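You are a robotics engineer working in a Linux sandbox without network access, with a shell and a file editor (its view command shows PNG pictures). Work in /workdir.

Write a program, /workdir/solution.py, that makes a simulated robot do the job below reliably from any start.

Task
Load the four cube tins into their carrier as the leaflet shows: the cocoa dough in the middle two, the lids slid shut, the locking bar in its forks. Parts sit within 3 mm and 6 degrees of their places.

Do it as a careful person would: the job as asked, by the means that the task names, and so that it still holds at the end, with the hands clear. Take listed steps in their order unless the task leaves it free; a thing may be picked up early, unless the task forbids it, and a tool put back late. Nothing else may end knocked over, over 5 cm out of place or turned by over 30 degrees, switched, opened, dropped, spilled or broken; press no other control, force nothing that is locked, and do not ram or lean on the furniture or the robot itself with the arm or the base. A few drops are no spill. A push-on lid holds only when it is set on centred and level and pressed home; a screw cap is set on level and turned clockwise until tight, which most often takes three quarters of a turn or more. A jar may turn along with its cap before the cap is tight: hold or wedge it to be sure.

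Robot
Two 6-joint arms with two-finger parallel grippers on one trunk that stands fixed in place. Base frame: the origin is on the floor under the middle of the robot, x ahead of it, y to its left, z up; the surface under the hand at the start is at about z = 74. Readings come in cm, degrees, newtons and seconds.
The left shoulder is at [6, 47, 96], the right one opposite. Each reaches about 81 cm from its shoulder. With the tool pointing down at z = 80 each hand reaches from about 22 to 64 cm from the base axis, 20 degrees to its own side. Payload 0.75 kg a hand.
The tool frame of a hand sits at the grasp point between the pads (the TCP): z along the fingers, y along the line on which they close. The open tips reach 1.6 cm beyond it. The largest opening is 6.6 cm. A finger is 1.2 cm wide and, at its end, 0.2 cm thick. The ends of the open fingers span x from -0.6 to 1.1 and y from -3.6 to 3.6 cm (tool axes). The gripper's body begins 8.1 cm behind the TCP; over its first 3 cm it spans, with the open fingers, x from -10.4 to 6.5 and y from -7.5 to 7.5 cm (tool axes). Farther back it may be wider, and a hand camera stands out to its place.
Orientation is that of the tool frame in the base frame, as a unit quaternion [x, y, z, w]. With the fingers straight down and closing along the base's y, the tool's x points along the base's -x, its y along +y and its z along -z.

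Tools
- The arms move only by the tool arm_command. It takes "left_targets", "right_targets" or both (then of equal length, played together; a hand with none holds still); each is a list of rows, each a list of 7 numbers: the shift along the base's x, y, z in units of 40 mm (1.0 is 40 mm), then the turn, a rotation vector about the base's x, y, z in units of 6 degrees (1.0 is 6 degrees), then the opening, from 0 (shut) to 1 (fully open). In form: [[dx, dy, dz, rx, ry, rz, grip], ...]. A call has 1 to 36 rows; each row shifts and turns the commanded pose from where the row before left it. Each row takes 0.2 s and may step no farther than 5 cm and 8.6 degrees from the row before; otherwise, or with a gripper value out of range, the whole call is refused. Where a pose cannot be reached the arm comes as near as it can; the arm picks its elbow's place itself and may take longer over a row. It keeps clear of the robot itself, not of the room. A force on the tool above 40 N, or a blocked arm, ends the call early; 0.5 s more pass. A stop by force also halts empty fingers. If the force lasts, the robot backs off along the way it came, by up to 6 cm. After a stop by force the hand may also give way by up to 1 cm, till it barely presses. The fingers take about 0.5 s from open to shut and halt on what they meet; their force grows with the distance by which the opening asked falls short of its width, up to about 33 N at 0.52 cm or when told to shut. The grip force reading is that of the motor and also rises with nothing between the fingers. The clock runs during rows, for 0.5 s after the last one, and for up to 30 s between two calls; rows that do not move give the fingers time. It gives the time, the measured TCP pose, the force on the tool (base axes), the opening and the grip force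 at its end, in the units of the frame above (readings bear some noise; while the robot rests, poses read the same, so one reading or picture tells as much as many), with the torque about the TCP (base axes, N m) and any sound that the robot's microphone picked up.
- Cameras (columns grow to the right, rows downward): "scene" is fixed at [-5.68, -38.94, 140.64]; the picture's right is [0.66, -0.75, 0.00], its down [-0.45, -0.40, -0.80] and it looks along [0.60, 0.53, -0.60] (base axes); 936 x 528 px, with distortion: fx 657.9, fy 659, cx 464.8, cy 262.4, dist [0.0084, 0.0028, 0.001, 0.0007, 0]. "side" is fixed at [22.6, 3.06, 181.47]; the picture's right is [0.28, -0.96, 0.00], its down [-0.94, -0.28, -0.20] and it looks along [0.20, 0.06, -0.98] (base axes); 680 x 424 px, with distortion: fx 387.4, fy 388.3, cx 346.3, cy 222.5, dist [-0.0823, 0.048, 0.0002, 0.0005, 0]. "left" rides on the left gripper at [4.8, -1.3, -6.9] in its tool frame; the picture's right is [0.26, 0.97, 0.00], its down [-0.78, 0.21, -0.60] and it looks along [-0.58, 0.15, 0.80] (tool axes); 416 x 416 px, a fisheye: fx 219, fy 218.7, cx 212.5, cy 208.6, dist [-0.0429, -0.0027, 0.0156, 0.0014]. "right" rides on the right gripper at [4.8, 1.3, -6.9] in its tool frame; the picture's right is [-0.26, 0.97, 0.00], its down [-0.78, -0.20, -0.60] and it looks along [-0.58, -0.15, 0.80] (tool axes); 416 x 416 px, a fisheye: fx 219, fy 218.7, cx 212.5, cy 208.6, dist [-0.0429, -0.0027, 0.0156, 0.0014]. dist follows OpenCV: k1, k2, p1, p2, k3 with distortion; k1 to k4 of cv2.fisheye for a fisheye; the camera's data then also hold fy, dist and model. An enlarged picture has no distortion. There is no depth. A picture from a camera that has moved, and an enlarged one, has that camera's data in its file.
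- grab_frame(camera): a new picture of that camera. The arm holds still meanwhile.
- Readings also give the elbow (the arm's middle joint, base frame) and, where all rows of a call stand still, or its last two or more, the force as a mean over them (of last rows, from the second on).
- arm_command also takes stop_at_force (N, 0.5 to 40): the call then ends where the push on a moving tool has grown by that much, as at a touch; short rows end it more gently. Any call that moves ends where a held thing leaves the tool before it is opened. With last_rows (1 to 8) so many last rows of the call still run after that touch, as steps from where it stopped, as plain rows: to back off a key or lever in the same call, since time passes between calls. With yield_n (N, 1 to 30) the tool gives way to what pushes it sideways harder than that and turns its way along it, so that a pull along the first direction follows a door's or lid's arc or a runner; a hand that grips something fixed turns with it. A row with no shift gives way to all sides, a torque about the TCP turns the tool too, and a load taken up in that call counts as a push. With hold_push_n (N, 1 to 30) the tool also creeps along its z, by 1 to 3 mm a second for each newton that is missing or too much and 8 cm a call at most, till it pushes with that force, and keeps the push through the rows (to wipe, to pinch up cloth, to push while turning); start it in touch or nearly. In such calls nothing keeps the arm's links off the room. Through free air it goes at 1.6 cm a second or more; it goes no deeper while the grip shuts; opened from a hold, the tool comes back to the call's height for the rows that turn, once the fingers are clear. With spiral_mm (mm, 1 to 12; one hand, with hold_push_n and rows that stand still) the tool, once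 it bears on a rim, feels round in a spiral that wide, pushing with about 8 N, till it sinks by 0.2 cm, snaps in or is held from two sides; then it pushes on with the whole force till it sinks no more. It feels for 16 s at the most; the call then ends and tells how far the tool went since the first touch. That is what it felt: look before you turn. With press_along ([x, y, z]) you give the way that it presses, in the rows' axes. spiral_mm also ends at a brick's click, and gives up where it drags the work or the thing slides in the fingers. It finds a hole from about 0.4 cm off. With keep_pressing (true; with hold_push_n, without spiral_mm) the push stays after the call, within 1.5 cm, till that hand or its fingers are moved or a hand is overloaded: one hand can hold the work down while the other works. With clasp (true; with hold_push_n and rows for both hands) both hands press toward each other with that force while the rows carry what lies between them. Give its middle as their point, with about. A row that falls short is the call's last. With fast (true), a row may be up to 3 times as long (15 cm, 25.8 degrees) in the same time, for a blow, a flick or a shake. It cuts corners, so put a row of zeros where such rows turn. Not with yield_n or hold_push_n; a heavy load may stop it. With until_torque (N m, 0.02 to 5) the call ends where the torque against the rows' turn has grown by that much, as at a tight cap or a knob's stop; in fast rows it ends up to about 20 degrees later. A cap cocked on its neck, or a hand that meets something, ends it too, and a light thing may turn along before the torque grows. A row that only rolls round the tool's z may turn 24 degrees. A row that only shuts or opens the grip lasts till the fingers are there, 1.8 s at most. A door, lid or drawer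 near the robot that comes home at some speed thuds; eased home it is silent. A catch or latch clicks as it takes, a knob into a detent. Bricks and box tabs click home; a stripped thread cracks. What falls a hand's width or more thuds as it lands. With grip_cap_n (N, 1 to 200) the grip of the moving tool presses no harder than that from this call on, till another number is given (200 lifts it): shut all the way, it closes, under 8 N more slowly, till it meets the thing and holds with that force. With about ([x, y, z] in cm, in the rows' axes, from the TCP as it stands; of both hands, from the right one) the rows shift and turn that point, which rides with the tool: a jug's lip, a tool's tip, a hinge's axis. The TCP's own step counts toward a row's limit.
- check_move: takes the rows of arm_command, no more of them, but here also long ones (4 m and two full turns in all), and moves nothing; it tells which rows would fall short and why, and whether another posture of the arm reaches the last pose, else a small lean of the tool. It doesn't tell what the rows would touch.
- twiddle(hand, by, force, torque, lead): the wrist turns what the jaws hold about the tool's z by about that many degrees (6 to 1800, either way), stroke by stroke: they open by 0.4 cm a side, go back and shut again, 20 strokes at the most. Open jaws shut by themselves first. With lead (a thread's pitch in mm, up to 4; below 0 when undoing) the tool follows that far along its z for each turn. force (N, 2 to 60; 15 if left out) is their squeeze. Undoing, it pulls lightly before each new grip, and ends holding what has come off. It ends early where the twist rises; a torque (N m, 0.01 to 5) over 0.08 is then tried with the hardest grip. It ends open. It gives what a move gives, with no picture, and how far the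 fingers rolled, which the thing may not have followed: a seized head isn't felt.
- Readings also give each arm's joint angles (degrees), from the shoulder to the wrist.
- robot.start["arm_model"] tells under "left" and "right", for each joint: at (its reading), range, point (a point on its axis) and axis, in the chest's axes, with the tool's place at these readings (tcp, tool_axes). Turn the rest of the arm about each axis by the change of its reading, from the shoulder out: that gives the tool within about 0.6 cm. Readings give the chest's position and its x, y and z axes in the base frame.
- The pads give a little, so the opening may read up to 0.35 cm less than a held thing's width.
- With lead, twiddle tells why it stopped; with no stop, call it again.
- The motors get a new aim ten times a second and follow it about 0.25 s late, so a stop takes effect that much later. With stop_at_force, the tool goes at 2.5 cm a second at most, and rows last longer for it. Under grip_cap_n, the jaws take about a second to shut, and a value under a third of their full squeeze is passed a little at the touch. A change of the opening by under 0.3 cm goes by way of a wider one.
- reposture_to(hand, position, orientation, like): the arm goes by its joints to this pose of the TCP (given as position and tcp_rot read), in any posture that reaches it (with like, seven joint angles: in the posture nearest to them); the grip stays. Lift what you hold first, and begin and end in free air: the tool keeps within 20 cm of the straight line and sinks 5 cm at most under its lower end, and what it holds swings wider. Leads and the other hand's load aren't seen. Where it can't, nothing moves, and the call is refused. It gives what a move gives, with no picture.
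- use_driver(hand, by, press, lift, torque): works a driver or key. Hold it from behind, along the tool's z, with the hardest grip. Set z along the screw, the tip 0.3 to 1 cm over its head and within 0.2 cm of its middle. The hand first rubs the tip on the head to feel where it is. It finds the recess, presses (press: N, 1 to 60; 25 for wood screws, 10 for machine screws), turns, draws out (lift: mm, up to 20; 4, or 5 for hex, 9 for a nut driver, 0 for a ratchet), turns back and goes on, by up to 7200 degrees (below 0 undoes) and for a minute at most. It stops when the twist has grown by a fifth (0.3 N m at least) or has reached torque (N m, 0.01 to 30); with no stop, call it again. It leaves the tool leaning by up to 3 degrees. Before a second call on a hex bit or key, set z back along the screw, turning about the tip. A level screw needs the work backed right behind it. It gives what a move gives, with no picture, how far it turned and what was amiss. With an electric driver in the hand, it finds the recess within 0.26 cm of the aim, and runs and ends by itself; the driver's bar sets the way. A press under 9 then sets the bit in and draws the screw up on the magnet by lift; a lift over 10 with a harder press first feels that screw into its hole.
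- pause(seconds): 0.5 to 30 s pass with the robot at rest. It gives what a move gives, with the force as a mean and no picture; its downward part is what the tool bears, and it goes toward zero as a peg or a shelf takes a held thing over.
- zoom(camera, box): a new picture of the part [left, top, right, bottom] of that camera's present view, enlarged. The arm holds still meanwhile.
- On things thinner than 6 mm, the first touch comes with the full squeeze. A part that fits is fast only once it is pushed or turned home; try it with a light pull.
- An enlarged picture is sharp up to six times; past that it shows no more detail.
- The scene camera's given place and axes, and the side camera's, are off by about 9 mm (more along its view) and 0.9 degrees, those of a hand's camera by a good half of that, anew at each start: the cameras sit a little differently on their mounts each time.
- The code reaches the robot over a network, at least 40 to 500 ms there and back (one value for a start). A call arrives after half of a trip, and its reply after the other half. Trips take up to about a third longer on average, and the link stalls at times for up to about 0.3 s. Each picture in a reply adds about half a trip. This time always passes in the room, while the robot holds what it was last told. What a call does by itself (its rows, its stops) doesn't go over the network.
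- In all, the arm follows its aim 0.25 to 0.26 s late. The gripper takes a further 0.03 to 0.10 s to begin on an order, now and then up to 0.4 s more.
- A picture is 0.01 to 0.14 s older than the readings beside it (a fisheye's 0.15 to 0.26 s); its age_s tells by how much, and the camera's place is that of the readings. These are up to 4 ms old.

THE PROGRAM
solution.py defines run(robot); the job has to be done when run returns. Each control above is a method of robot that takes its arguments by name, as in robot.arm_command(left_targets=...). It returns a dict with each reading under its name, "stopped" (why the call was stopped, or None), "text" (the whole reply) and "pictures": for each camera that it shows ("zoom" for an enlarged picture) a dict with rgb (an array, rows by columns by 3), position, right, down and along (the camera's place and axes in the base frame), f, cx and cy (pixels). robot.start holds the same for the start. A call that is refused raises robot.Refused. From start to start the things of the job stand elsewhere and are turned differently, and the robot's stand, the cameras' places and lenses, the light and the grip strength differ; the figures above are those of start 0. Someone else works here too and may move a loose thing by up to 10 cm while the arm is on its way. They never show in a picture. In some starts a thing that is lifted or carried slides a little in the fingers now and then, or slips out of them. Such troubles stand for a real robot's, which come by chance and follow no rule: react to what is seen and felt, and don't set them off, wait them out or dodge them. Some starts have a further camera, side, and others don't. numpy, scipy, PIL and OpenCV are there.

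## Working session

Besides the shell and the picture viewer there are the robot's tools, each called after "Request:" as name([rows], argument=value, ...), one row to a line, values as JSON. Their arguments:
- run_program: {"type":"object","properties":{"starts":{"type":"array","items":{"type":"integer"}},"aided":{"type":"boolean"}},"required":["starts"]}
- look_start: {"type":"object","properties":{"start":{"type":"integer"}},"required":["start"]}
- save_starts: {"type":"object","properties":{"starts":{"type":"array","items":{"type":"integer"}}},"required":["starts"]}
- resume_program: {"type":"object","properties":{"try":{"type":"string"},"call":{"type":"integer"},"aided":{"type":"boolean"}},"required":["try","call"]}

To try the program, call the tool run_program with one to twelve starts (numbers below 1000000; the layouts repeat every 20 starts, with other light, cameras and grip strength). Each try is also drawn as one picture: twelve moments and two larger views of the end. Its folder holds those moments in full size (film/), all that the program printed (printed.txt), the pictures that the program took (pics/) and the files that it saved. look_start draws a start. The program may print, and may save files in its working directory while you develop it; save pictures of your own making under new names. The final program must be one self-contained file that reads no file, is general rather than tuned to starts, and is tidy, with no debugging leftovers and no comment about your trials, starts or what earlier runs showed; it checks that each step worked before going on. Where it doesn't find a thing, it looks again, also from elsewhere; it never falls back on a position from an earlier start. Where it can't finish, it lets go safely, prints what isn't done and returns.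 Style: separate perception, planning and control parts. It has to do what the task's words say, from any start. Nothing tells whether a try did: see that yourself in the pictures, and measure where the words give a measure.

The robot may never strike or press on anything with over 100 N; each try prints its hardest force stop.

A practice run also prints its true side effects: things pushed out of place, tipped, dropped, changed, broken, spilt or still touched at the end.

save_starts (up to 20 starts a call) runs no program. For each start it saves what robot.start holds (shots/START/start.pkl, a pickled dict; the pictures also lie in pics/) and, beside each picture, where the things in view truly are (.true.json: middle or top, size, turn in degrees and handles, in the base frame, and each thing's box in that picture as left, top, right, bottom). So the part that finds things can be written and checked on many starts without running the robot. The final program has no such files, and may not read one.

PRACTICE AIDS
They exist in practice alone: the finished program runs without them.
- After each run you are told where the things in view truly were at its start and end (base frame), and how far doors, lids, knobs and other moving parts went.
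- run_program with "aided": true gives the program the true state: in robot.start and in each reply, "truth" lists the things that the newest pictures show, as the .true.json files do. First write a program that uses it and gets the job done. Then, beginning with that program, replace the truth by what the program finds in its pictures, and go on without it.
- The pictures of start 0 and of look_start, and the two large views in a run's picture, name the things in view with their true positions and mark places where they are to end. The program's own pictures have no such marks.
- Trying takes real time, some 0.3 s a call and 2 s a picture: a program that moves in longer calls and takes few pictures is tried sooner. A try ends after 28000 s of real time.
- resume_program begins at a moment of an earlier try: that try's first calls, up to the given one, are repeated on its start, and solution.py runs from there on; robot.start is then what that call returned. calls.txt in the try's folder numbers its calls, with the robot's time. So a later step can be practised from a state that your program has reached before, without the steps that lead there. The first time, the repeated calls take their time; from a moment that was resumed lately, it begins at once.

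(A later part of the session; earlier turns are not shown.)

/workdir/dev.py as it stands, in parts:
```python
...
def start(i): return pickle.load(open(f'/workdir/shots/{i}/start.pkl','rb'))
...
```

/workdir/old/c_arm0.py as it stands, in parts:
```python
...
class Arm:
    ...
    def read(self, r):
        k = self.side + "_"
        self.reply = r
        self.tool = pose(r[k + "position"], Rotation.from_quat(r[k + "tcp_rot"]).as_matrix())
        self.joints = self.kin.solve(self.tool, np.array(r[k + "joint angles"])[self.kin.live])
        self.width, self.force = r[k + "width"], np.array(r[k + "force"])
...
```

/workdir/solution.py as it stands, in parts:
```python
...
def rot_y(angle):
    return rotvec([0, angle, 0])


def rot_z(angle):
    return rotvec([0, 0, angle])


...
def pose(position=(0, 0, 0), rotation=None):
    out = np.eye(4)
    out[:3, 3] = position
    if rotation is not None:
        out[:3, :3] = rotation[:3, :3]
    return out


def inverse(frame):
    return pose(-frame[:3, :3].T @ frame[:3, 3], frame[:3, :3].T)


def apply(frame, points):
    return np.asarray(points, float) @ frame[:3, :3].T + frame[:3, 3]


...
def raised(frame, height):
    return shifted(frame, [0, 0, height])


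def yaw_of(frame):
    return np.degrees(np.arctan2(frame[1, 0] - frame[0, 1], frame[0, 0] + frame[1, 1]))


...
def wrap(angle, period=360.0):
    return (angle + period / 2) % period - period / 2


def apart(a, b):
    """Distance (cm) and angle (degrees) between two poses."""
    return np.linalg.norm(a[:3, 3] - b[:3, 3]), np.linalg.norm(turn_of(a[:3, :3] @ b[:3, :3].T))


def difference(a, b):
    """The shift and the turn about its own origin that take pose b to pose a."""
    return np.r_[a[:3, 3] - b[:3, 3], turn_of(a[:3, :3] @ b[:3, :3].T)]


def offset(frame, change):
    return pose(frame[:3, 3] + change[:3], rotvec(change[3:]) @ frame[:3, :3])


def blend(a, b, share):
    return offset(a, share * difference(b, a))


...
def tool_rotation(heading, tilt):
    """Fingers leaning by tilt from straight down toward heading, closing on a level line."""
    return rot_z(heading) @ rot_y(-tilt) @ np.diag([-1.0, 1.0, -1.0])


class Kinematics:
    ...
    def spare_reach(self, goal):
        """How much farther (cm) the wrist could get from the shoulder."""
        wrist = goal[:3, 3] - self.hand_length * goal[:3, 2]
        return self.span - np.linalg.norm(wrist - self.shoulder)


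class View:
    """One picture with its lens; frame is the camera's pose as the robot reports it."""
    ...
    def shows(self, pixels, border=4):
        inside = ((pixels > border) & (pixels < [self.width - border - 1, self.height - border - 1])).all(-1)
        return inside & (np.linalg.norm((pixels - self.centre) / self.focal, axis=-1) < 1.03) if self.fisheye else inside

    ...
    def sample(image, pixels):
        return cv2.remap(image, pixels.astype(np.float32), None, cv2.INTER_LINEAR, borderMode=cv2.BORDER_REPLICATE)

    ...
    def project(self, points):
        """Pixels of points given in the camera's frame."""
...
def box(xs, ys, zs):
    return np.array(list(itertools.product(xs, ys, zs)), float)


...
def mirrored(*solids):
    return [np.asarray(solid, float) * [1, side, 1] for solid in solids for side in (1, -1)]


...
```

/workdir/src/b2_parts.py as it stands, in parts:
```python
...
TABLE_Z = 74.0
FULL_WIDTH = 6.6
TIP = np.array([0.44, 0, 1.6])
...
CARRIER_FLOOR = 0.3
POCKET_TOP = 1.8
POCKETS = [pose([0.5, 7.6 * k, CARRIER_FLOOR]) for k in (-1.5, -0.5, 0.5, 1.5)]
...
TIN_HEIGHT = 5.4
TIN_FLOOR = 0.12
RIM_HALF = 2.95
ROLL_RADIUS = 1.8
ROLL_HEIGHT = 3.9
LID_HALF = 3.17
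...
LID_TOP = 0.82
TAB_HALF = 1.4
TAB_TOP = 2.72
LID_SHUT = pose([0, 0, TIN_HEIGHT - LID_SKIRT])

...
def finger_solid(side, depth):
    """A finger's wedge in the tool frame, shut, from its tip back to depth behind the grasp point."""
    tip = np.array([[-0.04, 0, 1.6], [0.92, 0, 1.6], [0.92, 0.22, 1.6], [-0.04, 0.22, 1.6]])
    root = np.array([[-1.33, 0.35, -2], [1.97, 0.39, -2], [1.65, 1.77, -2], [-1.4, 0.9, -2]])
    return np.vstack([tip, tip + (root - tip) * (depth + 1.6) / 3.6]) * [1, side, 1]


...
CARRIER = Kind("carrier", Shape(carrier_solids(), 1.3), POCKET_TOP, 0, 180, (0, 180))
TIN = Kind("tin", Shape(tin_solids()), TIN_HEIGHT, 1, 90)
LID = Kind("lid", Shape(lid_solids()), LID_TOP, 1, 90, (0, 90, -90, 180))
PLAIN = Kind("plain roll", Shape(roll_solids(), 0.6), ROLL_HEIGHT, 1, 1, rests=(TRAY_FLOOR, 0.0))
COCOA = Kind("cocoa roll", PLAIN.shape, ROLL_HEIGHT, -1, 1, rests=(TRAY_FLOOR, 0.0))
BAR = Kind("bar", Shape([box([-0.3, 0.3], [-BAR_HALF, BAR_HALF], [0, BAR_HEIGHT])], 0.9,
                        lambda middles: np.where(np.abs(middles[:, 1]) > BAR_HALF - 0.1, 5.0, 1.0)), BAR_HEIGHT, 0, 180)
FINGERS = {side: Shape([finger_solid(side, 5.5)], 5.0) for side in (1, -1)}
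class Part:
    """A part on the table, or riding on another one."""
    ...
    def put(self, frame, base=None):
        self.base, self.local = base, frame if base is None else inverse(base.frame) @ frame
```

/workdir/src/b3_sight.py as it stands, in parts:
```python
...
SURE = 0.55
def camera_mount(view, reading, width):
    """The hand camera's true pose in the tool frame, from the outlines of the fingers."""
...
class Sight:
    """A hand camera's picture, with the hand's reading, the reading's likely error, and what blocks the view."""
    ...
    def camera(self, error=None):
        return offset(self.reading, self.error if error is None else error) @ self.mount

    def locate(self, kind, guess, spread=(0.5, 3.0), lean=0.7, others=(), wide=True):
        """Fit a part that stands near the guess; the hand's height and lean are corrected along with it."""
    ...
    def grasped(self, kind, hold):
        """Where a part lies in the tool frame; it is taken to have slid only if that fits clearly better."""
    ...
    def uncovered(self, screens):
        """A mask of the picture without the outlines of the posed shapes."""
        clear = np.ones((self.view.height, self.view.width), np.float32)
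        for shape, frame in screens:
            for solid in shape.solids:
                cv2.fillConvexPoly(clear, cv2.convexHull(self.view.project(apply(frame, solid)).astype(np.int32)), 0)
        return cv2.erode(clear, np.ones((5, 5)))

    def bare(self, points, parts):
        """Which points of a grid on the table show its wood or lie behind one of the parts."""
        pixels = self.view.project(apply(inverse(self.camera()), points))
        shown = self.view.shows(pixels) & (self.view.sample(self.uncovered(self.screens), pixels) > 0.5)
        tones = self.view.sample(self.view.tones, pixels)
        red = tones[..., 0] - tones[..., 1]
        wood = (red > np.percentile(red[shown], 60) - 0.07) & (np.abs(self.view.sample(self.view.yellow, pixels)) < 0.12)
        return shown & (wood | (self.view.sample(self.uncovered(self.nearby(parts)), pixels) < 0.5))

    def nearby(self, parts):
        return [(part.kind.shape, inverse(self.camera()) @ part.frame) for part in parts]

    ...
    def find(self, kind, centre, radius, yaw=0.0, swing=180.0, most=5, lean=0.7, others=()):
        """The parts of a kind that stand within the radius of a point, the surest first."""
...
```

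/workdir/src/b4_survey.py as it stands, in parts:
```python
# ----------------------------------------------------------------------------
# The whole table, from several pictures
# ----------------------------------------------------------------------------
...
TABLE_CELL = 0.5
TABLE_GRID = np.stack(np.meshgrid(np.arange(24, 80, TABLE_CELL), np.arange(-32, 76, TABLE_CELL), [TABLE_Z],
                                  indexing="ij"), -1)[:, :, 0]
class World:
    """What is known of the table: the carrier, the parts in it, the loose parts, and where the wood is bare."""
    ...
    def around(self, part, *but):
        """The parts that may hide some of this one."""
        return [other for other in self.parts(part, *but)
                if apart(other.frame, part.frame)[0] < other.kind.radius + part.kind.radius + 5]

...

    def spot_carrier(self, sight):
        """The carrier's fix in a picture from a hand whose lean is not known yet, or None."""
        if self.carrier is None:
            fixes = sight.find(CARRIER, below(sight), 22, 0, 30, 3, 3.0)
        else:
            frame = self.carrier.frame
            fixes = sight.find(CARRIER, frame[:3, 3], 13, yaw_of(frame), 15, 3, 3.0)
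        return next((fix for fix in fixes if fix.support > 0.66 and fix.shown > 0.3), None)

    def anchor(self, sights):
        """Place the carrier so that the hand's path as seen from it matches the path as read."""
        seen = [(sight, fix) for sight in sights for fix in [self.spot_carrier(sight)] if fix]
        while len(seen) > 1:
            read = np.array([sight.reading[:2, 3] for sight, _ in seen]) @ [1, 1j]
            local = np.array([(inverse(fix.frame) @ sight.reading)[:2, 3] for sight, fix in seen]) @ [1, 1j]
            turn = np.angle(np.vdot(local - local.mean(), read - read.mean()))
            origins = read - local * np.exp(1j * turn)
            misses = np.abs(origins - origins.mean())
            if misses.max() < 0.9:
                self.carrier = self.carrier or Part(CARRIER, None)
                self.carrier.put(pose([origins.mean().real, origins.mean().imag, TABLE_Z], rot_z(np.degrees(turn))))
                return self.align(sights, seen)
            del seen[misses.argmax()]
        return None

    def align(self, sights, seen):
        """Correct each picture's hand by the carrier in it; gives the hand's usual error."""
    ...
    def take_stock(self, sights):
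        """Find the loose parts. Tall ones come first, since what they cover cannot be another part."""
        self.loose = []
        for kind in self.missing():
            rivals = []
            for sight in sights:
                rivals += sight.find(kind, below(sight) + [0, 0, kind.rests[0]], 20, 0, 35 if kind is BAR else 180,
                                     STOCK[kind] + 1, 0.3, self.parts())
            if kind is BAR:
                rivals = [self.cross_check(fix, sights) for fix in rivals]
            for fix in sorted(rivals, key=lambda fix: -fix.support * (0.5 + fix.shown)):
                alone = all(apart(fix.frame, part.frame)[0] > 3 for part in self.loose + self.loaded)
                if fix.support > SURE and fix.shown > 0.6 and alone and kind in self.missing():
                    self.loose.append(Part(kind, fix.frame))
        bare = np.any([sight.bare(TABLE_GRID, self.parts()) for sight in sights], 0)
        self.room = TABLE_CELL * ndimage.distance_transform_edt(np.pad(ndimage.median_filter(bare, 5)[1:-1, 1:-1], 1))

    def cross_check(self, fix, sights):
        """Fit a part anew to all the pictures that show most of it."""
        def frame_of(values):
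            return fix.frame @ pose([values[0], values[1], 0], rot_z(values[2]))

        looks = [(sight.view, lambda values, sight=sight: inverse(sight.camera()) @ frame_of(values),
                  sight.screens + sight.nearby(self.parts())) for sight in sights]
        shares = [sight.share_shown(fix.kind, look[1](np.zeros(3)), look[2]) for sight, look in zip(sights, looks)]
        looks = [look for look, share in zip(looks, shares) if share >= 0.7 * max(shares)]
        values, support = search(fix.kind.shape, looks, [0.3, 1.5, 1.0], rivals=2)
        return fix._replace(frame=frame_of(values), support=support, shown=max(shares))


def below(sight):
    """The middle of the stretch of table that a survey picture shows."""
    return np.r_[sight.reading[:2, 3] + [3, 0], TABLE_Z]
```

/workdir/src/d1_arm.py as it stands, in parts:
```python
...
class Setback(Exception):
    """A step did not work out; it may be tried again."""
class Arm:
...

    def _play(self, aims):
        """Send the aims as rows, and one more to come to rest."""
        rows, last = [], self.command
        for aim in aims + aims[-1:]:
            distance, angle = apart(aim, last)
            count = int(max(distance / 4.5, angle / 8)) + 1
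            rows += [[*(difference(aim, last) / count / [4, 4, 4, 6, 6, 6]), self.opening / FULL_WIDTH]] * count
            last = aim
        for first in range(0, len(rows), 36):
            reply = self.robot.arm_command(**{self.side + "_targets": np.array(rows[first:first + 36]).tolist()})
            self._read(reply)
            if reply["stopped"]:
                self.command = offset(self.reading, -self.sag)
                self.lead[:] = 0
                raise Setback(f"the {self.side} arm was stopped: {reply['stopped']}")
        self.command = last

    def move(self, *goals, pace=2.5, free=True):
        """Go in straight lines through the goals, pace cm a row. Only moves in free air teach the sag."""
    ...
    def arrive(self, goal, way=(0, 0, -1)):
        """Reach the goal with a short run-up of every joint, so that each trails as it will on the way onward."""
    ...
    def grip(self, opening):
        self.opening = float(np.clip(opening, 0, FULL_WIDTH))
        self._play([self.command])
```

View /workdir/pics/m.png

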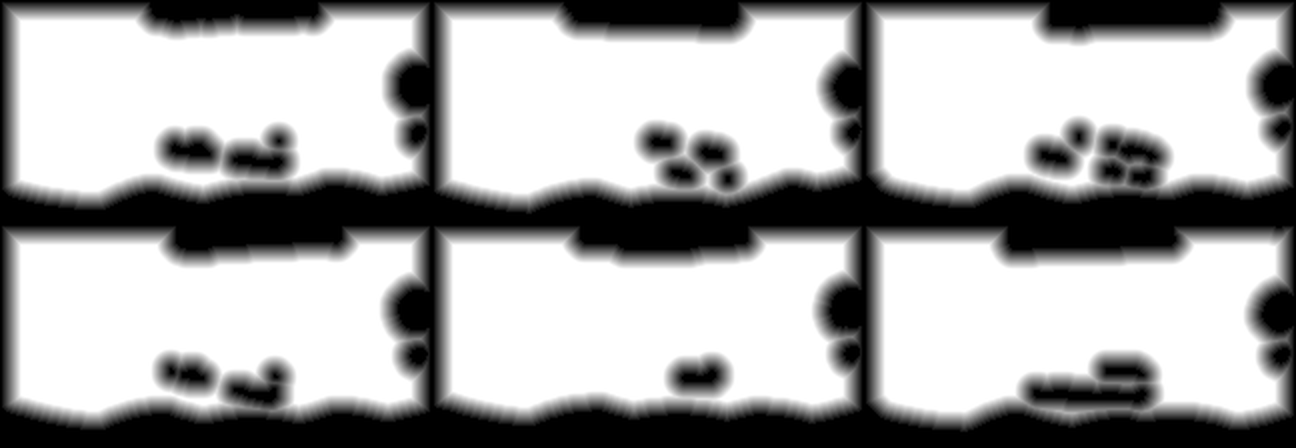

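```bash
cd /workdir && python3 - <<'EOF'
s=open('src/b3_sight.py').read()
i=s.index('    def bare('); j=s.index('    def nearby(')
s=s[:i]+'''    def bareness(self, points, parts):
        """For a grid of points on the table: 3 wood, 2 something else, 1 behind one of the parts, 0 not shown."""
        pixels = self.view.project(apply(inverse(self.camera()), points))
        shown = self.view.shows(pixels) & (self.view.sample(self.uncovered(self.screens), pixels) > 0.5)
        tones = self.view.sample(self.view.tones, pixels)
        shown &= (tones.max(2) > np.log(115)) & (pixels[..., 1] < 0.6 * self.view.height)
        red = tones[..., 0] - tones[..., 1]
        wood = (red > np.percentile(red[shown], 60) - 0.07) & (np.abs(self.view.sample(self.view.yellow, pixels)) < 0.12)
        behind = self.view.sample(cv2.erode(self.uncovered(self.nearby(parts)), np.ones((7, 7))), pixels) < 0.5
        return shown * np.where(behind, 1, 2 + wood)

'''+s[j:]
open('src/b3_sight.py','w').write(s)
s=open('src/b4_survey.py').read()
i=s.index('    def spot_carrier('); j=s.index('        while len(seen) > 1:')
s=s[:i]+'''    def spot_carrier(self, sights):
        """The pictures of one hand that show the carrier, each with its fix. The hand's lean need not be known."""
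        fixes = [fix for sight in sights for fix in sight.find(CARRIER, below(sight), 22, 0, 30, 2, 3.0)]
        best = max(fixes, key=lambda fix: fix.support * (3 + fix.shown), default=None)
        if best is None or best.support < SURE:
            return []
        seen = []
        for sight in sights:
            sight.error = best.error
            fixes = sight.find(CARRIER, best.frame[:3, 3], 3.5, yaw_of(best.frame), 3, 2, 1.1)
            seen += [(sight, fix) for fix in fixes[:1] if fix.support > 0.9 * best.support and fix.shown > 0.3]
        return seen

    def anchor(self, sights):
        """Place the carrier so that the hand's path as seen from it matches the path as read."""
        seen = self.spot_carrier(sights)
'''+s[j:]
s=s.replace('''                rivals = [self.cross_check(fix, sights) for fix in rivals]
''','''                self.map_room(sights)
                rivals = [self.cross_check(fix, sights) for fix in rivals if fix.support > 0.8 * SURE and self.stands_free(fix)]
''')
i=s.index('        bare = np.any('); j=s.index('    def cross_check')
s=s[:i]+'''        self.map_room(sights)

    def map_room(self, sights):
        bare = np.max([sight.bareness(TABLE_GRID, self.parts()) for sight in sights], 0) % 2 == 1
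        self.room = TABLE_CELL * ndimage.distance_transform_edt(np.pad(ndimage.median_filter(bare, 5)[1:-1, 1:-1], 1))

    def room_at(self, points):
        """How far the points are from anything on the table that is not a part of the job."""
        return ndimage.map_coordinates(self.room, ((points - TABLE_GRID[0, 0])[:, :2] / TABLE_CELL).T, order=1)

    def stands_free(self, fix):
        points = apply(fix.frame, fix.kind.shape.middles)
        return np.median(self.room_at(points)) > 0.9 and np.median(ground(points, self.parts(), 0.4)) <= TABLE_Z

'''+s[j:]
open('src/b4_survey.py','w').write(s)
EOF
cat > src/c_plan.py <<'EOF'


# ============================================================================
# Planning: clearances, grasps and free places
# ============================================================================

Grasp = namedtuple("Grasp", "tool opening width depth")


def ground(points, parts, margin):
    """The height of the tallest thing under each point or within the margin of it."""
    height = np.full(len(points), TABLE_Z)
    for part in parts:
        low, high = part.kind.shape.bounds.transpose(1, 0, 2)
        local = apply(inverse(part.frame), points)[:, None, :2]
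        over = ((local > low[:, :2] - margin) & (local < high[:, :2] + margin)).all(2)
        height = np.maximum(height, (over * (high[:, 2] + part.frame[2, 3])).max(1))
    return height


def headroom(points, parts, margin):
    return (points[:, 2] - ground(points, parts, margin)).min()


def lattice(xs, ys, zs, step=1.5):
    return box(*(np.linspace(low, high, int(abs(high - low) / step) + 2) for low, high in (xs, ys, zs)))


def finger_points(width):
    rings = [finger_solid(1, depth)[4:] for depth in (-1.6, -1.3, -1.0, -0.7, -0.4, 0, 0.5, 1, 2, 3, 4, 5.5)]
    return np.vstack(mirrored(np.vstack(rings) + [0, width / 2, 0]))


def hand_points(width):
    """Points on the hand in the tool frame: fingers, their slides, the rail, the camera and the block opposite."""
    slides = mirrored(lattice([-1.8, 1.8], [width / 2 + 1, width / 2 + 4.2], [-8, -6.5]))
    return np.vstack([finger_points(width), *slides, lattice([-2.4, 2.4], [-7.5, 7.5], [-11.5, -8.8]),
                      lattice([3.6, 6.5], [-2.6, 2.6], [-9, -6.6]), lattice([-12, -5], [-3, 3], [-15, -9.5], 3)])


def tool_at(tip, rotation):
    return pose(tip - rotation @ TIP, rotation)


def slope(angle):
    return np.tan(np.radians(angle))


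def tin_grasp(side, tilt):
    """Across the rim, from outside."""
    tool = tool_at([0.8 * slope(tilt), 0, TIN_HEIGHT - 1.5], tool_rotation(0, tilt))
    return Grasp(pose(rotation=rot_z(side)) @ tool, FULL_WIDTH, 2 * RIM_HALF, 1.9)


def roll_grasp(heading, tilt):
    """By the top only, since the fingers have little room in a tin."""
    tool = tool_at([0.2 * slope(tilt), 0, ROLL_HEIGHT - 0.95], tool_rotation(0, tilt))
    return Grasp(pose(rotation=rot_z(heading)) @ tool, 5.2, 2 * ROLL_RADIUS, 1.4)


def lid_grasp(side, tilt):
    """By the tab: by its two edges from behind (side 0), or by its faces from a side."""
    height = LID_TOP + 0.3 + 0.48 * np.sin(np.radians(abs(tilt)))
    tool = tool_at([0.1 + 0.6 * slope(tilt), 0, height], tool_rotation(0, tilt))
    frame = pose([TAB_X, 0, 0], rot_z(side)) @ tool
    return Grasp(frame, 5.0, 2 * TAB_HALF, 1.7) if side == 0 else Grasp(frame, 3.2, 0.26, 1.7)


def bar_grasp(side, tilt, lean=0.0):
    """By the middle of its faces. Leaning fingers reach farther; the bar then tips to lie flat in them."""
    opening = 2.6 - 0.03 * abs(lean)
    rotation = rot_y(-lean) @ tool_rotation(side, tilt)
    lowest = apply(tool_at(np.zeros(3), rotation), finger_points(opening))[:, 2].min()
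    return Grasp(tool_at([0.35 * slope(lean), 0, (0.15 if lean else 0.7) - lowest], rotation), opening, 0.6, 1.6)


def can_grasp(arm, frame, grasp, others):
    tool = frame @ grasp.tool
    return arm.reaches(tool) and headroom(apply(tool, hand_points(grasp.opening)), others, 0.15) > 0.1


def choose_tin(arm, world, pocket):
    """The tin and the grasp with the least tilt that also reaches the pocket; near tins first."""
    tins = sorted((part for part in world.loose if part.kind is TIN), key=lambda tin: tin.frame[0, 3])
    for turned, tilt, tin, side in itertools.product((45, 100), range(15, 61, 3), tins, (0, 90, -90, 180)):
        if (abs(wrap(yaw_of(tin.frame) + side)) <= turned and arm.reaches(pocket @ tin_grasp(0, tilt).tool)
                and can_grasp(arm, tin.frame, tin_grasp(side, tilt), world.parts(tin))):
            tin.put(tin.frame @ pose(rotation=rot_z(side)))
            return tin, tin_grasp(0, tilt)
    raise Setback("no tin can be brought to its pocket")


def roll_drop(tool, tin):
    """How far above a tin's floor the roll must be let go for the opened fingers to clear the rim."""
    return 0.12 - headroom(apply(tool, finger_points(2 * ROLL_RADIUS + 0.25)), [tin], 0.06)


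def choose_roll(arm, world, kind, tin):
    """The roll and grasp, and the heading at the tin that lets it be lowered farthest."""
    seat = raised(tin.frame, TIN_FLOOR)
    options = [(roll_drop(tool, tin) + 0.004 * tilt + 0.002 * abs(heading), heading, tilt)
               for heading in range(-60, 1, 15) for tilt in range(6, 55, 3)
               for tool in [seat @ roll_grasp(heading, tilt).tool] if arm.reaches(tool)]
    rolls = sorted((part for part in world.loose if part.kind is kind), key=lambda roll: -roll.frame[1, 3])
    for (_, heading, tilt), roll, turn in itertools.product(sorted(options), rolls, (-20, -45, 0, -70)):
        frame = pose(roll.frame[:3, 3], rot_z(turn - heading))
        if can_grasp(arm, frame, roll_grasp(heading, tilt), world.parts(roll)):
            roll.put(frame)
            return roll, roll_grasp(heading, tilt)
    raise Setback(f"no {kind.name} can be brought to its tin")


def sliding_grasps(arm, tin):
    """The grasps with which a lid can be slid home on the tin, the least tilted first."""
    grasps = [lid_grasp(0, tilt) for tilt in range(15, 49, 3)]
    return [grasp for grasp in grasps if arm.reaches(tin.frame @ pose([0.4, 0, 0]) @ LID_SHUT @ grasp.tool)]


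def choose_lid(arm, world, tin):
    """A lid that the arm can slide onto the tin as it lies, and the grasp; None if there is none."""
    for grasp, lid in itertools.product(sliding_grasps(arm, tin), world.loose):
        if lid.kind is LID and can_grasp(arm, lid.frame, grasp, world.parts(lid)):
            return lid, grasp
    return None


def is_free(world, part, frame, gap):
    points = apply(frame, part.kind.shape.middles[::3])
    return world.room_at(points).min() > gap and ground(points, world.parts(part), gap).max() <= TABLE_Z


def choose_relay(giver, taker, world, tin):
    """A lid, the giver's grasp, and a free place to which it can bring the lid for the taker."""
    lids = sorted((part for part in world.loose if part.kind is LID),
                  key=lambda lid: np.linalg.norm(lid.frame[:3, 3] - taker.kinematics.shoulder))
    places = [pose([x, y, TABLE_Z], rot_z(yaw)) for x in range(32, 56, 2) for y in range(-14, 14, 2)
              for yaw in (-15, -30, -45)]
    for taking, lid in itertools.product(sliding_grasps(taker, tin), lids):
        others = world.parts(lid)
        free = [place for place in places if taker.reaches(place @ taking.tool, 3.0) and is_free(world, lid, place, 1.5)]
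        free.sort(key=lambda place: np.dot(apart(place, lid.frame), [1, 0.05]))
        for tilt, side in itertools.product(range(10, 51, 5), (90, 0, -90)):
            grasp = lid_grasp(side, tilt)
            if can_grasp(giver, lid.frame, grasp, others):
                for place in free:
                    if can_grasp(giver, place, grasp, others) and can_grasp(taker, place, taking, others):
                        return lid, grasp, place
    raise Setback("no lid can be handed over")


def choose_bar_grasp(arm, world, bar):
    """The most upright grasp of the bar as it stands: its tilt and lean."""
    for lean, tilt in itertools.product(range(0, 43, 2), range(15, 46, 5)):
        if can_grasp(arm, bar.frame, bar_grasp(-90, tilt, lean), world.parts(bar)):
            return tilt, lean
    raise Setback("the bar is out of reach")


def choose_bar_place(arm, world, bar, tilt):
    """A free place where the bar can wait, clear of the lids' way and of the carrier once that is full."""
    grasp = bar_grasp(-90, tilt)
    lids = [Part(LID, world.carrier.frame @ pocket @ LID_SHUT) for pocket in POCKETS]
    places = [pose([x, y, TABLE_Z], rot_z(yaw)) for x in range(34, 62) for y in range(22, 70) for yaw in range(-10, 101, 5)]
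    places.sort(key=lambda place: np.linalg.norm(place[:2, 3] - bar.frame[:2, 3]) + 0.2 * abs(yaw_of(place)))
    for place in places:
        if (is_free(world, bar, place, 1.8) and arm.reaches(place @ grasp.tool, 3.0)
                and headroom(apply(place @ grasp.tool, hand_points(grasp.opening)), world.parts(bar) + lids, 0.8) > 0.1):
            return place
    raise Setback("there is no room to set the bar down")
EOF
python3 - <<'EOF'
s=open('/workdir/src/b2_parts.py').read()
s=s.replace("TAB_HALF = 1.4\n","TAB_HALF = 1.4\nTAB_X = 0.13 - LID_HALF\n")
open('/workdir/src/b2_parts.py','w').write(s)
s=open('/workdir/src/d1_arm.py').read()
s=s.replace('''    def _play(self''','''    def reaches(self, goal, spare=1.5):
        """Whether the hand gets to the pose, and to some way above it, with the elbow still bent."""
        goal = offset(goal, -self.error)
        if min(self.kinematics.spare_reach(goal), self.kinematics.spare_reach(raised(goal, 7)) + 0.7) < spare:
            return False
        away = goal[:2, 3] - self.kinematics.shoulder[:2]
        return abs(wrap(np.degrees(np.arctan2(-goal[0, 1], goal[1, 1]) - np.arctan2(away[1], away[0])))) < 140

    def _play(self''')
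open('/workdir/src/d1_arm.py','w').write(s)
EOF
cat > src/d2_hand.py <<'EOF'


class Hand(Arm):
    """An arm with its camera: looks, lines up by sight, picks and lets go."""

    def __init__(self, robot, side, world):
        super().__init__(robot, side)
        self.world = world
        self.mount, self.mount_support = camera_mount(View(robot.start["pictures"][side]), self.reading, self.width)
        self.usual_error = np.zeros(6)
        self.load = self.hold = None

    def look(self):
        view = View(self.robot.grab_frame(camera=self.side)["pictures"][self.side])
        fingers = [(FINGERS[side], pose([0, side * self.width / 2, 0])) for side in (1, -1)]
        return Sight(view, self.mount, self.reading, self.usual_error, fingers)

    def track(self, part):
        """Look at a part, and at the load, and correct where they and the hand are taken to be."""
        sight = self.look()
        if self.load:
            self.hold, support = sight.grasped(self.load.kind, self.hold)
            sight.screens.append((self.load.kind.shape, inverse(self.mount) @ self.hold))
        others = self.world.around(part, self.load)
        fix = sight.locate(part.kind, part.frame, others=others)
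        if fix.support < SURE and part.base is None:
            fixes = sight.find(part.kind, part.frame[:3, 3], 12, yaw_of(part.frame), 30, others=others)
            fix = max([fix, *fixes], key=lambda fix: fix.support)
        if fix.support < 0.45:
            raise Setback(f"the {part.kind.name} is not where it was")
        part.put(fix.frame, part.base)
        self.error = fix.error
        return sight

    def travel(self, goal):
        """Go to the goal over everything that stands between."""
        body = hand_points(self.opening)
        if self.load:
            body = np.vstack([body, apply(self.hold, self.load.kind.shape.middles)])
        here = self.tool
        path = [blend(here, goal, share) for share in np.linspace(0, 1, 25)]
        parts = self.world.parts(self.load)
        level = max(frame[2, 3] - headroom(apply(frame, body), parts, 2.0) for frame in path) + (1.6 if self.load else 3.5)
        self.move(*(raised(end, max(0, level - end[2, 3])) for end in (here, goal)), goal, pace=2.5 if self.load else 4.0)

    def line_up(self, part, aim, within, way=(0, 0, -1)):
        """Bring the tool to the pose that aim() works out anew after each look at the part."""
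        self.travel(raised(aim(), 2.5))
        self.track(part)
        for attempt in range(7):
            if np.linalg.norm((aim() - self.tool)[:2, 3]) > 2.5:
                self.travel(raised(aim(), 2.5))
            self.arrive(aim() if attempt else raised(aim(), 0.5), way)
            self.track(part)
            miss = difference(self.tool, aim())
            if np.linalg.norm(miss * [1, 1, 0.6, 0.09, 0.06, 0.06]) < within * (1 + 0.2 * attempt):
                return
        raise Setback(f"the {self.side} hand does not line up with the {part.kind.name}")

    def pick(self, part, grasp):
        self.grip(grasp.opening)
        self.line_up(part, lambda: raised(part.frame @ grasp.tool, grasp.depth + 0.5), 0.13)
        self.move(part.frame @ grasp.tool, pace=0.6, free=False)
        self.track(part)
        self.grip(0)
        if not -0.6 < self.width - grasp.width < 0.3:
            raise Setback(f"the fingers did not close on the {part.kind.name}")
        self.load, self.hold = part, inverse(self.tool) @ part.frame
        self.hold[1, 3] -= apply(self.hold @ grasp.tool, TIP)[1]
        self.move(raised(self.tool, 2.0), pace=0.8)

    def let_go(self, frame, base=None, gap=0.8):
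        part, self.load = self.load, None
        part.put(frame, base)
        if base:
            self.world.loose.remove(part)
            self.world.loaded.append(part)
        self.grip(self.width + gap)
        self.move(raised(self.tool, 4.0), pace=0.8)
EOF
cat > src/e_job.py <<'EOF'


# ============================================================================
# The job
# ============================================================================

LOOKOUTS = {"left": [([39, 44, 97], 0, 5), ([56, 44, 97], 0, 10), ([58, 27, 94], -12, 18), ([56, 10, 94], -12, 27),
                     ([39, 16, 97], -12, 8)],
            "right": [([55, -9, 96], 20, 20), ([39, -9, 97], 15, 8)]}
REST = {"left": pose([36, 42, 98], tool_rotation(0, 10)), "right": pose([36, -30, 100], tool_rotation(20, 10))}


class Job:
    def __init__(self, robot):
        self.world = World()
        self.left, self.right = (Hand(robot, side, self.world) for side in ("left", "right"))

    def tour(self, hand):
        sights = []
        for position, heading, tilt in LOOKOUTS[hand.side]:
            hand.arrive(pose(position, tool_rotation(heading, tilt)))
            sights.append(hand.look())
        hand.move(REST[hand.side], pace=4.0)
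        return sights

    def survey(self):
        left, right = self.tour(self.left), self.tour(self.right)
        self.left.usual_error = self.left.error = self.world.anchor(left)
        self.right.usual_error = self.right.error = self.world.align(right, self.world.spot_carrier(right))
        self.world.take_stock(left + right)

    def tin_in(self, slot):
        return next(part for part in self.world.loaded if part.kind is TIN and apart(part.local, POCKETS[slot])[0] < 2)

    def load_tin(self, slot):
        hand, carrier = self.left, self.world.carrier
        tin, grasp = choose_tin(hand, self.world, carrier.frame @ POCKETS[slot])
        hand.pick(tin, grasp)

        def seated():
            return carrier.frame @ POCKETS[slot] @ inverse(hand.hold)

        hand.line_up(carrier, lambda: raised(seated(), POCKET_TOP - CARRIER_FLOOR + 0.6), 0.1)
        hand.move(seated(), pace=0.5, free=False)
        hand.track(carrier)
        hand.let_go(carrier.frame @ POCKETS[slot], carrier)
        hand.track(tin)

    def load_roll(self, slot):
        hand, tin = self.left, self.tin_in(slot)
        roll, grasp = choose_roll(hand, self.world, COCOA if slot in (1, 2) else PLAIN, tin)
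        hand.pick(roll, grasp)

        def seated():
            return raised(tin.frame, TIN_FLOOR) @ inverse(hand.hold)

        hand.line_up(tin, lambda: raised(seated(), TIN_HEIGHT + 0.5), 0.2)
        hand.move(raised(seated(), 3.0), pace=0.6)
        hand.track(tin)
        hand.move(raised(seated(), roll_drop(seated(), tin)), pace=0.5, free=False)
        hand.track(tin)
        hand.let_go(raised(tin.frame, TIN_FLOOR), tin, 0.6)
        hand.track(tin)

    def close_tin(self, slot):
        hand, tin = self.left, self.tin_in(slot)
        if not choose_lid(hand, self.world, tin):
            self.relay_lid(tin)
        lid, grasp = choose_lid(hand, self.world, tin)
        hand.pick(lid, grasp)

        def slid(back, up=0.0):
            return tin.frame @ pose([-back, 0, up]) @ LID_SHUT @ inverse(hand.hold)

        hand.line_up(tin, lambda: slid(6.1, 0.8), 0.1, (1, 0, -1))
        for back, up in ((5.3, -0.05), (4.3, -0.05), (2.5, 0), (-0.15, 0)):
            hand.move(slid(back, up), pace=0.4, free=False)
            hand.look()
        hand.let_go(tin.frame @ LID_SHUT, tin, 2.0)
        hand.look()

    def relay_lid(self, tin):
        hand = self.right
        lid, grasp, place = choose_relay(hand, self.left, self.world, tin)
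        self.left.travel(REST["left"])
        hand.pick(lid, grasp)
        self.set_down(hand, place)
        hand.travel(REST["right"])

    def set_down(self, hand, place):
        part, goal = hand.load, place @ inverse(hand.hold)
        hand.travel(raised(goal, 2.5))
        hand.arrive(raised(goal, 1.2))
        hand.move(raised(goal, -0.1), pace=0.5, free=False)
        hand.let_go(place, gap=2.0)
        hand.track(part)

    def fetch_bar(self):
        hand = self.left
        bar = next(part for part in self.world.loose if part.kind is BAR)
        tilt, lean = choose_bar_grasp(hand, self.world, bar)
        place = choose_bar_place(hand, self.world, bar, tilt)
        grasp = bar_grasp(-90, tilt, lean)
        hand.pick(bar, grasp)
        tip = apply(inverse(hand.hold), TIP)
        hand.hold = inverse(tool_at([0, tip[1], tip[2]], tool_rotation(-90, tilt)))
        hand.look()
        self.set_down(hand, place)

    def steps(self):
        yield self.survey, ()
        for step in (self.load_tin, self.load_roll, self.close_tin):
            for slot in range(4):
                yield step, (slot,)


def run(robot):
    job = Job(robot)
    for step, arguments in job.steps():
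        step(*arguments)
EOF
cat > hook.py <<'EOF'


# ---- development harness ----
import pickle, time, traceback, json, os, sys
sys.path.insert(0,'/workdir')
import dev as _dev
from PIL import Image as _Image
np.set_printoptions(precision=2,suppress=True,linewidth=220,floatmode='fixed')
_K={k.name:k for k in (CARRIER,TIN,LID,PLAIN,COCOA,BAR)}
_OBJ={**{n:k for n,k in _K.items()},**{n+'.shape':k.shape for n,k in _K.items()},'F1':FINGERS[1],'F-1':FINGERS[-1]}
class _P(pickle.Pickler):
    def persistent_id(s,o):
        if isinstance(o,_Robot): return 'robot'
        if isinstance(o,type) and globals().get(o.__name__) is o and o is not Rotation: return 'class:'+o.__name__
        if isinstance(o,(Kind,Shape)): return next((n for n,k in _OBJ.items() if k is o),None)
def _load(f,robot=None):
    class U(pickle.Unpickler):
        def persistent_load(s,i): return robot if i=='robot' else globals()[i[6:]] if i.startswith('class:') else _OBJ[i]
    return U(open(f,'rb')).load()
_S=dict(n=0,t=0,truth=None,t0=time.time())
def log(*a):
    with open('log.txt','a') as f: print(f"[{_S['n']:3d}]",*[round(x,2) if isinstance(x,float) else x for x in a],file=f)
class _Robot:
    def __init__(s,r): s.r=r; s.start=r.start
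    def __getattr__(s,name):
        def call(**k):
            r=getattr(s.r,name)(**k); _S['n']+=1; _S['t']=r.get('time_s',_S['t']); _S['last']=r
            if r.get('pictures'):
                _S['pic']=list(r['pictures'].values())[0]
                if r.get('truth'):
                    _S['truth']=r['truth']; open('truth.jsonl','a').write(json.dumps([_S['n'],r['truth']])+'\n')
            if r.get('stopped'): log('STOPPED',r['stopped'])
            for key in r:
                if 'sound' in key or 'heard' in key: log('SOUND',r[key])
            return r
        return call
def _wrap(cls,name,after):
    f=getattr(cls,name)
    def g(self,*a,**k):
        r=f(self,*a,**k); after(self,r,*a,**k); return r
    setattr(cls,name,g)
def _looked(h,s,*a,**k):
    s.n=_S['n']; s.fixes=[]
    os.makedirs('s',exist_ok=True)
    _P(open(f's/{s.n:03d}.pkl','wb')).dump(dict(pic={k:v for k,v in _S['pic'].items() if k!='rgb'},hand={k:v for k,v in h.__dict__.items() if k not in('kinematics','world')},parts=(h.world.carrier,h.world.loaded,h.world.loose),truth=_S['truth']))
    _Image.fromarray(s.view.rgb).save(f's/{s.n:03d}.png')
def _tracked(h,s,part,*a,**k):
    f=max(s.fixes,key=lambda f:f.support)
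    log(h.side[0],'track',part.kind.name,np.r_[part.frame[:2,3],yaw_of(part.frame)],'sup %.2f sh %.2f'%(f.support,f.shown),'de',(h.error-h.usual_error)[2:5],
        *(('load',difference(inverse(part.frame)@h.tool@h.hold,np.eye(4)),'%.2f'%getattr(s,'gs',0)) if h.load else ('tip',apply(inverse(part.frame)@h.tool,TIP))))
_wrap(Hand,'look',_looked); _wrap(Hand,'track',_tracked)
_wrap(Sight,'locate',lambda s,r,*a,**k: s.fixes.append(r) if hasattr(s,'fixes') else None)
_wrap(Sight,'grasped',lambda s,r,*a,**k: setattr(s,'gs',r[1]))
_wrap(Arm,'grip',lambda h,r,*a,**k: log(h.side[0],'grip',float(a[0]),'->',h.width))
def run(robot):
    robot=_Robot(robot); first=0
    if robot.start['time_s']>0: first,job=_load(RESUME,robot)
    else: job=Job(robot)
    try:
        for i,(step,args) in enumerate(job.steps()):
            if i<first or i>=LAST: continue
            _P(open(f'state{i}.pkl','wb')).dump((i,job)); log('== step',i,step.__name__,args,'t',_S['t'],'real',round(time.time()-_S['t0']))
            step(*args)
            _P(open(f'state{i+1}.pkl','wb')).dump((i+1,job))
        log('== end',_S['t'],round(time.time()-_S['t0']))
    except Exception:
        log(traceback.format_exc()[-700:]); print(traceback.format_exc()[-500:])
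EOF
cat > build.sh <<'EOF'
#!/bin/bash
# build.sh LAST RESUME
cd /workdir; cat src/*.py > solution.py
if [ "$1" != final ]; then printf "\nLAST=${1:-99}\nRESUME='/workdir/runs/$2'\n" >> solution.py; cat hook.py >> solution.py; fi
python3 -c "exec(open('solution.py').read())"
EOF
chmod +x build.sh; ./build.sh 5; df -h /workdir | tail -1
```

```text
/dev/vda        252G  1.9G   80G   3% /
```

Request:
run_program(starts=[0], aided=true)

```text
start 0: the program ran to its end; ended at 97 s after 49 calls; force stops 0; side effects: cube tin0 is still touched; picture: runs/011_start0/film.png
truly, at the start (base frame, cm): tin carrier middle [60.6, 17.5, 77.2], turned -86.0 degrees; cube tin middle [43.7, 40.1, 76.7], turned -114.0 degrees; frozen plain dough roll middle [47.2, 25.8, 76.4], turned -85.0 degrees; sliding lid middle [42.2, -5.7, 75.4], turned -110.0 degrees; cube tin middle [47.5, 48.8, 76.7], turned -84.0 degrees; frozen cocoa dough roll middle [48.5, 11.8, 76.4], turned -15.0 degrees; sliding lid middle [40.8, -15.8, 75.4], turned -113.0 degrees; cube tin middle [54.4, 40.8, 76.7], turned -92.0 degrees; frozen cocoa dough roll middle [49.1, 4.9, 76.4], turned 55.0 degrees; sliding lid middle [64.9, -8.4, 75.4], turned -103.0 degrees; cube tin middle [57.3, 54.0, 76.7], turned -98.0 degrees; frozen plain dough roll middle [47.9, 18.8, 76.4], turned 125.0 degrees; sliding lid middle [53.2, -9.7, 75.4], turned -67.0 degrees; locking bar middle [68.6, 20.3, 74.8], turned -88.0 degrees; valve cage middle [46.5, -28.5, 75.5], turned -90.0 degrees; valve ball middle [48.5, -36.1, 75.5], turned -90.0 degrees
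truly, at the end (base frame, cm): tin carrier middle [60.1, 17.4, 77.2], turned -88.0 degrees; cube tin middle [60.9, 5.5, 78.9], turned -77.0 degrees; frozen plain dough roll middle [47.2, 25.8, 76.4], turned -85.0 degrees; sliding lid middle [42.2, -5.7, 75.4], turned -110.0 degrees; cube tin middle [47.5, 48.8, 76.7], turned -84.0 degrees; frozen cocoa dough roll middle [48.5, 11.8, 76.4], turned -15.0 degrees; sliding lid middle [40.8, -15.8, 75.4], turned -113.0 degrees; cube tin middle [54.4, 40.8, 76.7], turned -92.0 degrees; frozen cocoa dough roll middle [49.1, 4.9, 76.4], turned 55.0 degrees; sliding lid middle [64.9, -8.4, 75.4], turned -103.0 degrees; cube tin middle [57.3, 54.0, 76.7], turned -98.0 degrees; frozen plain dough roll middle [47.9, 18.8, 76.4], turned 125.0 degrees; sliding lid middle [53.2, -9.7, 75.4], turned -67.0 degrees; locking bar middle [68.6, 20.3, 74.8], turned -88.0 degrees; dough tray middle [48.2, 15.3, 74.4], turned -85.0 degrees; leaflet middle [84.4, 17.6, 87.3], turned -90.0 degrees
):
  File "solution.py", line 1333, in run
    step(*args)
    ~~~~^^^^^^^
  File "solution.py", line 1190, in load_tin
    hand.line_up(carrier, lambda: raised(seated(), POCKET_TOP - CARRIER_FLOOR + 0.6), 0.1)
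    ~~~~~~~~~~~~^^^^^^^^^^^^^^^^^^^^^^^^^^^^^^^^^^^^^^^^^^^^^^^^^^^^^^^^^^^^^^^^^^^^^^^^^^
  File "solution.py", line 1126, in line_up
    raise Setback(f"the {self.side} hand does not line up with the {part.kind.name}")
<run_path>.Setback: the left hand does not line up with the carrier
```

```bash
cd /workdir && cat $(ls -d runs/* | tail -1)/log.txt | cut -c1-200
```

```text
[  0] == step 0 survey () t 0 real 0
[ 16] == step 1 load_tin (0,) t 27.3 real 37
[ 17] l grip 6.6 -> 6.62
[ 19] l track tin [ 43.72  39.57 -24.11] sup 0.74 sh 1.00 de [-0.19  1.06 -0.35] tip [-1.91 -0.27 12.49]
[ 22] l track tin [ 37.75  39.47 -24.27] sup 0.68 sh 0.38 de [-0.04 -0.02 -0.39] tip [6.19 2.61 6.97]
[ 25] l track tin [ 37.38  39.76 -24.72] sup 0.69 sh 0.99 de [-0.50  0.72  0.22] tip [ 1.29 -0.03  5.88]
[ 27] l track tin [ 37.38  39.70 -25.07] sup 0.69 sh 1.00 de [-0.49  0.72  0.06] tip [ 0.92 -0.11  6.28]
[ 29] l track tin [ 37.37  39.70 -26.03] sup 0.65 sh 1.00 de [-0.54  0.87 -0.49] tip [0.93 0.06 3.91]
[ 30] l grip 0.0 -> 5.65
[ 33] l track carrier [60.76 16.89  2.24] sup 0.69 sh 0.24 de [-0.42  0.88  0.71] load [-16.82   8.69   7.31   1.16   1.72 -35.02] 0.71
[ 36] l track carrier [61.23 16.86  1.97] sup 0.66 sh 0.24 de [-0.17 -0.07  0.64] load [-14.31   0.01   8.22   1.30   1.53 -40.98] 0.70
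[ 39] l track carrier [61.15 17.04  2.45] sup 0.64 sh 0.29 de [-0.42  0.25  0.62] load [  0.62 -12.91   2.21 -11.62   0.79  -2.02] 0.67
[ 41] l track carrier [60.82 17.07  1.66] sup 0.66 sh 0.25 de [-0.41  0.38  0.79] load [  0.56 -13.01   2.33 -21.35   6.20  -1.59] 0.70
[ 43] l track carrier [60.58 17.04  1.01] sup 0.72 sh 0.24 de [-0.39 -0.12  0.43] load [  0.44 -13.35   2.95 -29.38  10.10  -0.07] 0.75
[ 45] l track carrier [60.56 17.03  1.05] sup 0.68 sh 0.22 de [-0.38 -0.05  0.43] load [  0.21 -13.44   2.72 -33.87  14.44   1.65] 0.71
[ 47] l track carrier [60.57 17.03  0.97] sup 0.66 sh 0.22 de [-0.38  0.02  0.41] load [  0.19 -13.44   2.72 -33.97  14.67   1.58] 0.72
[ 49] l track carrier [60.53 17.02  1.12] sup 0.64 sh 0.24 de [-0.38 -0.23  0.49] load [ -0.24 -13.45   2.84 -36.52  16.83   3.56] 0.73
[ 49] Traceback (most recent call last):
  File "solution.py", line 1333, in run
    step(*args)
    ~~~~^^^^^^^
  File "solution.py", line 1190, in load_tin
    hand.line_up(carrier, lambda: raised(seated(), POCKET_TOP - CARRIER_FLOOR + 0.6), 0.1)
    ~~~~~~~~~~~~^^^^^^^^^^^^^^^^^^^^^^^^^^^^^^^^^^^^^^^^^^^^^^^^^^^^^^^^^^^^^^^^^^^^^^^^^^
  File "solution.py", line 1126, in line_up
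    raise Setback(f"the {self.side} hand does not line up with the {part.kind.name}")
<run_path>.Setback: the left hand does not line up with the carrier
```

```bash
cd /workdir && sed -n 28,42p runs/011_start0/calls.txt | cut -c1-300
```

```text
28 63.8 s arm_command
29 63.9 s grab_frame
30 65.8 s arm_command
31 67.3 s arm_command
32 70.2 s arm_command
33 70.3 s grab_frame
34 72.2 s arm_command
35 73.1 s arm_command
36 73.2 s grab_frame
37 74.5 s arm_command
38 78.7 s arm_command
39 78.9 s grab_frame
40 81.8 s arm_command
41 81.9 s grab_frame
42 85.6 s arm_command
```

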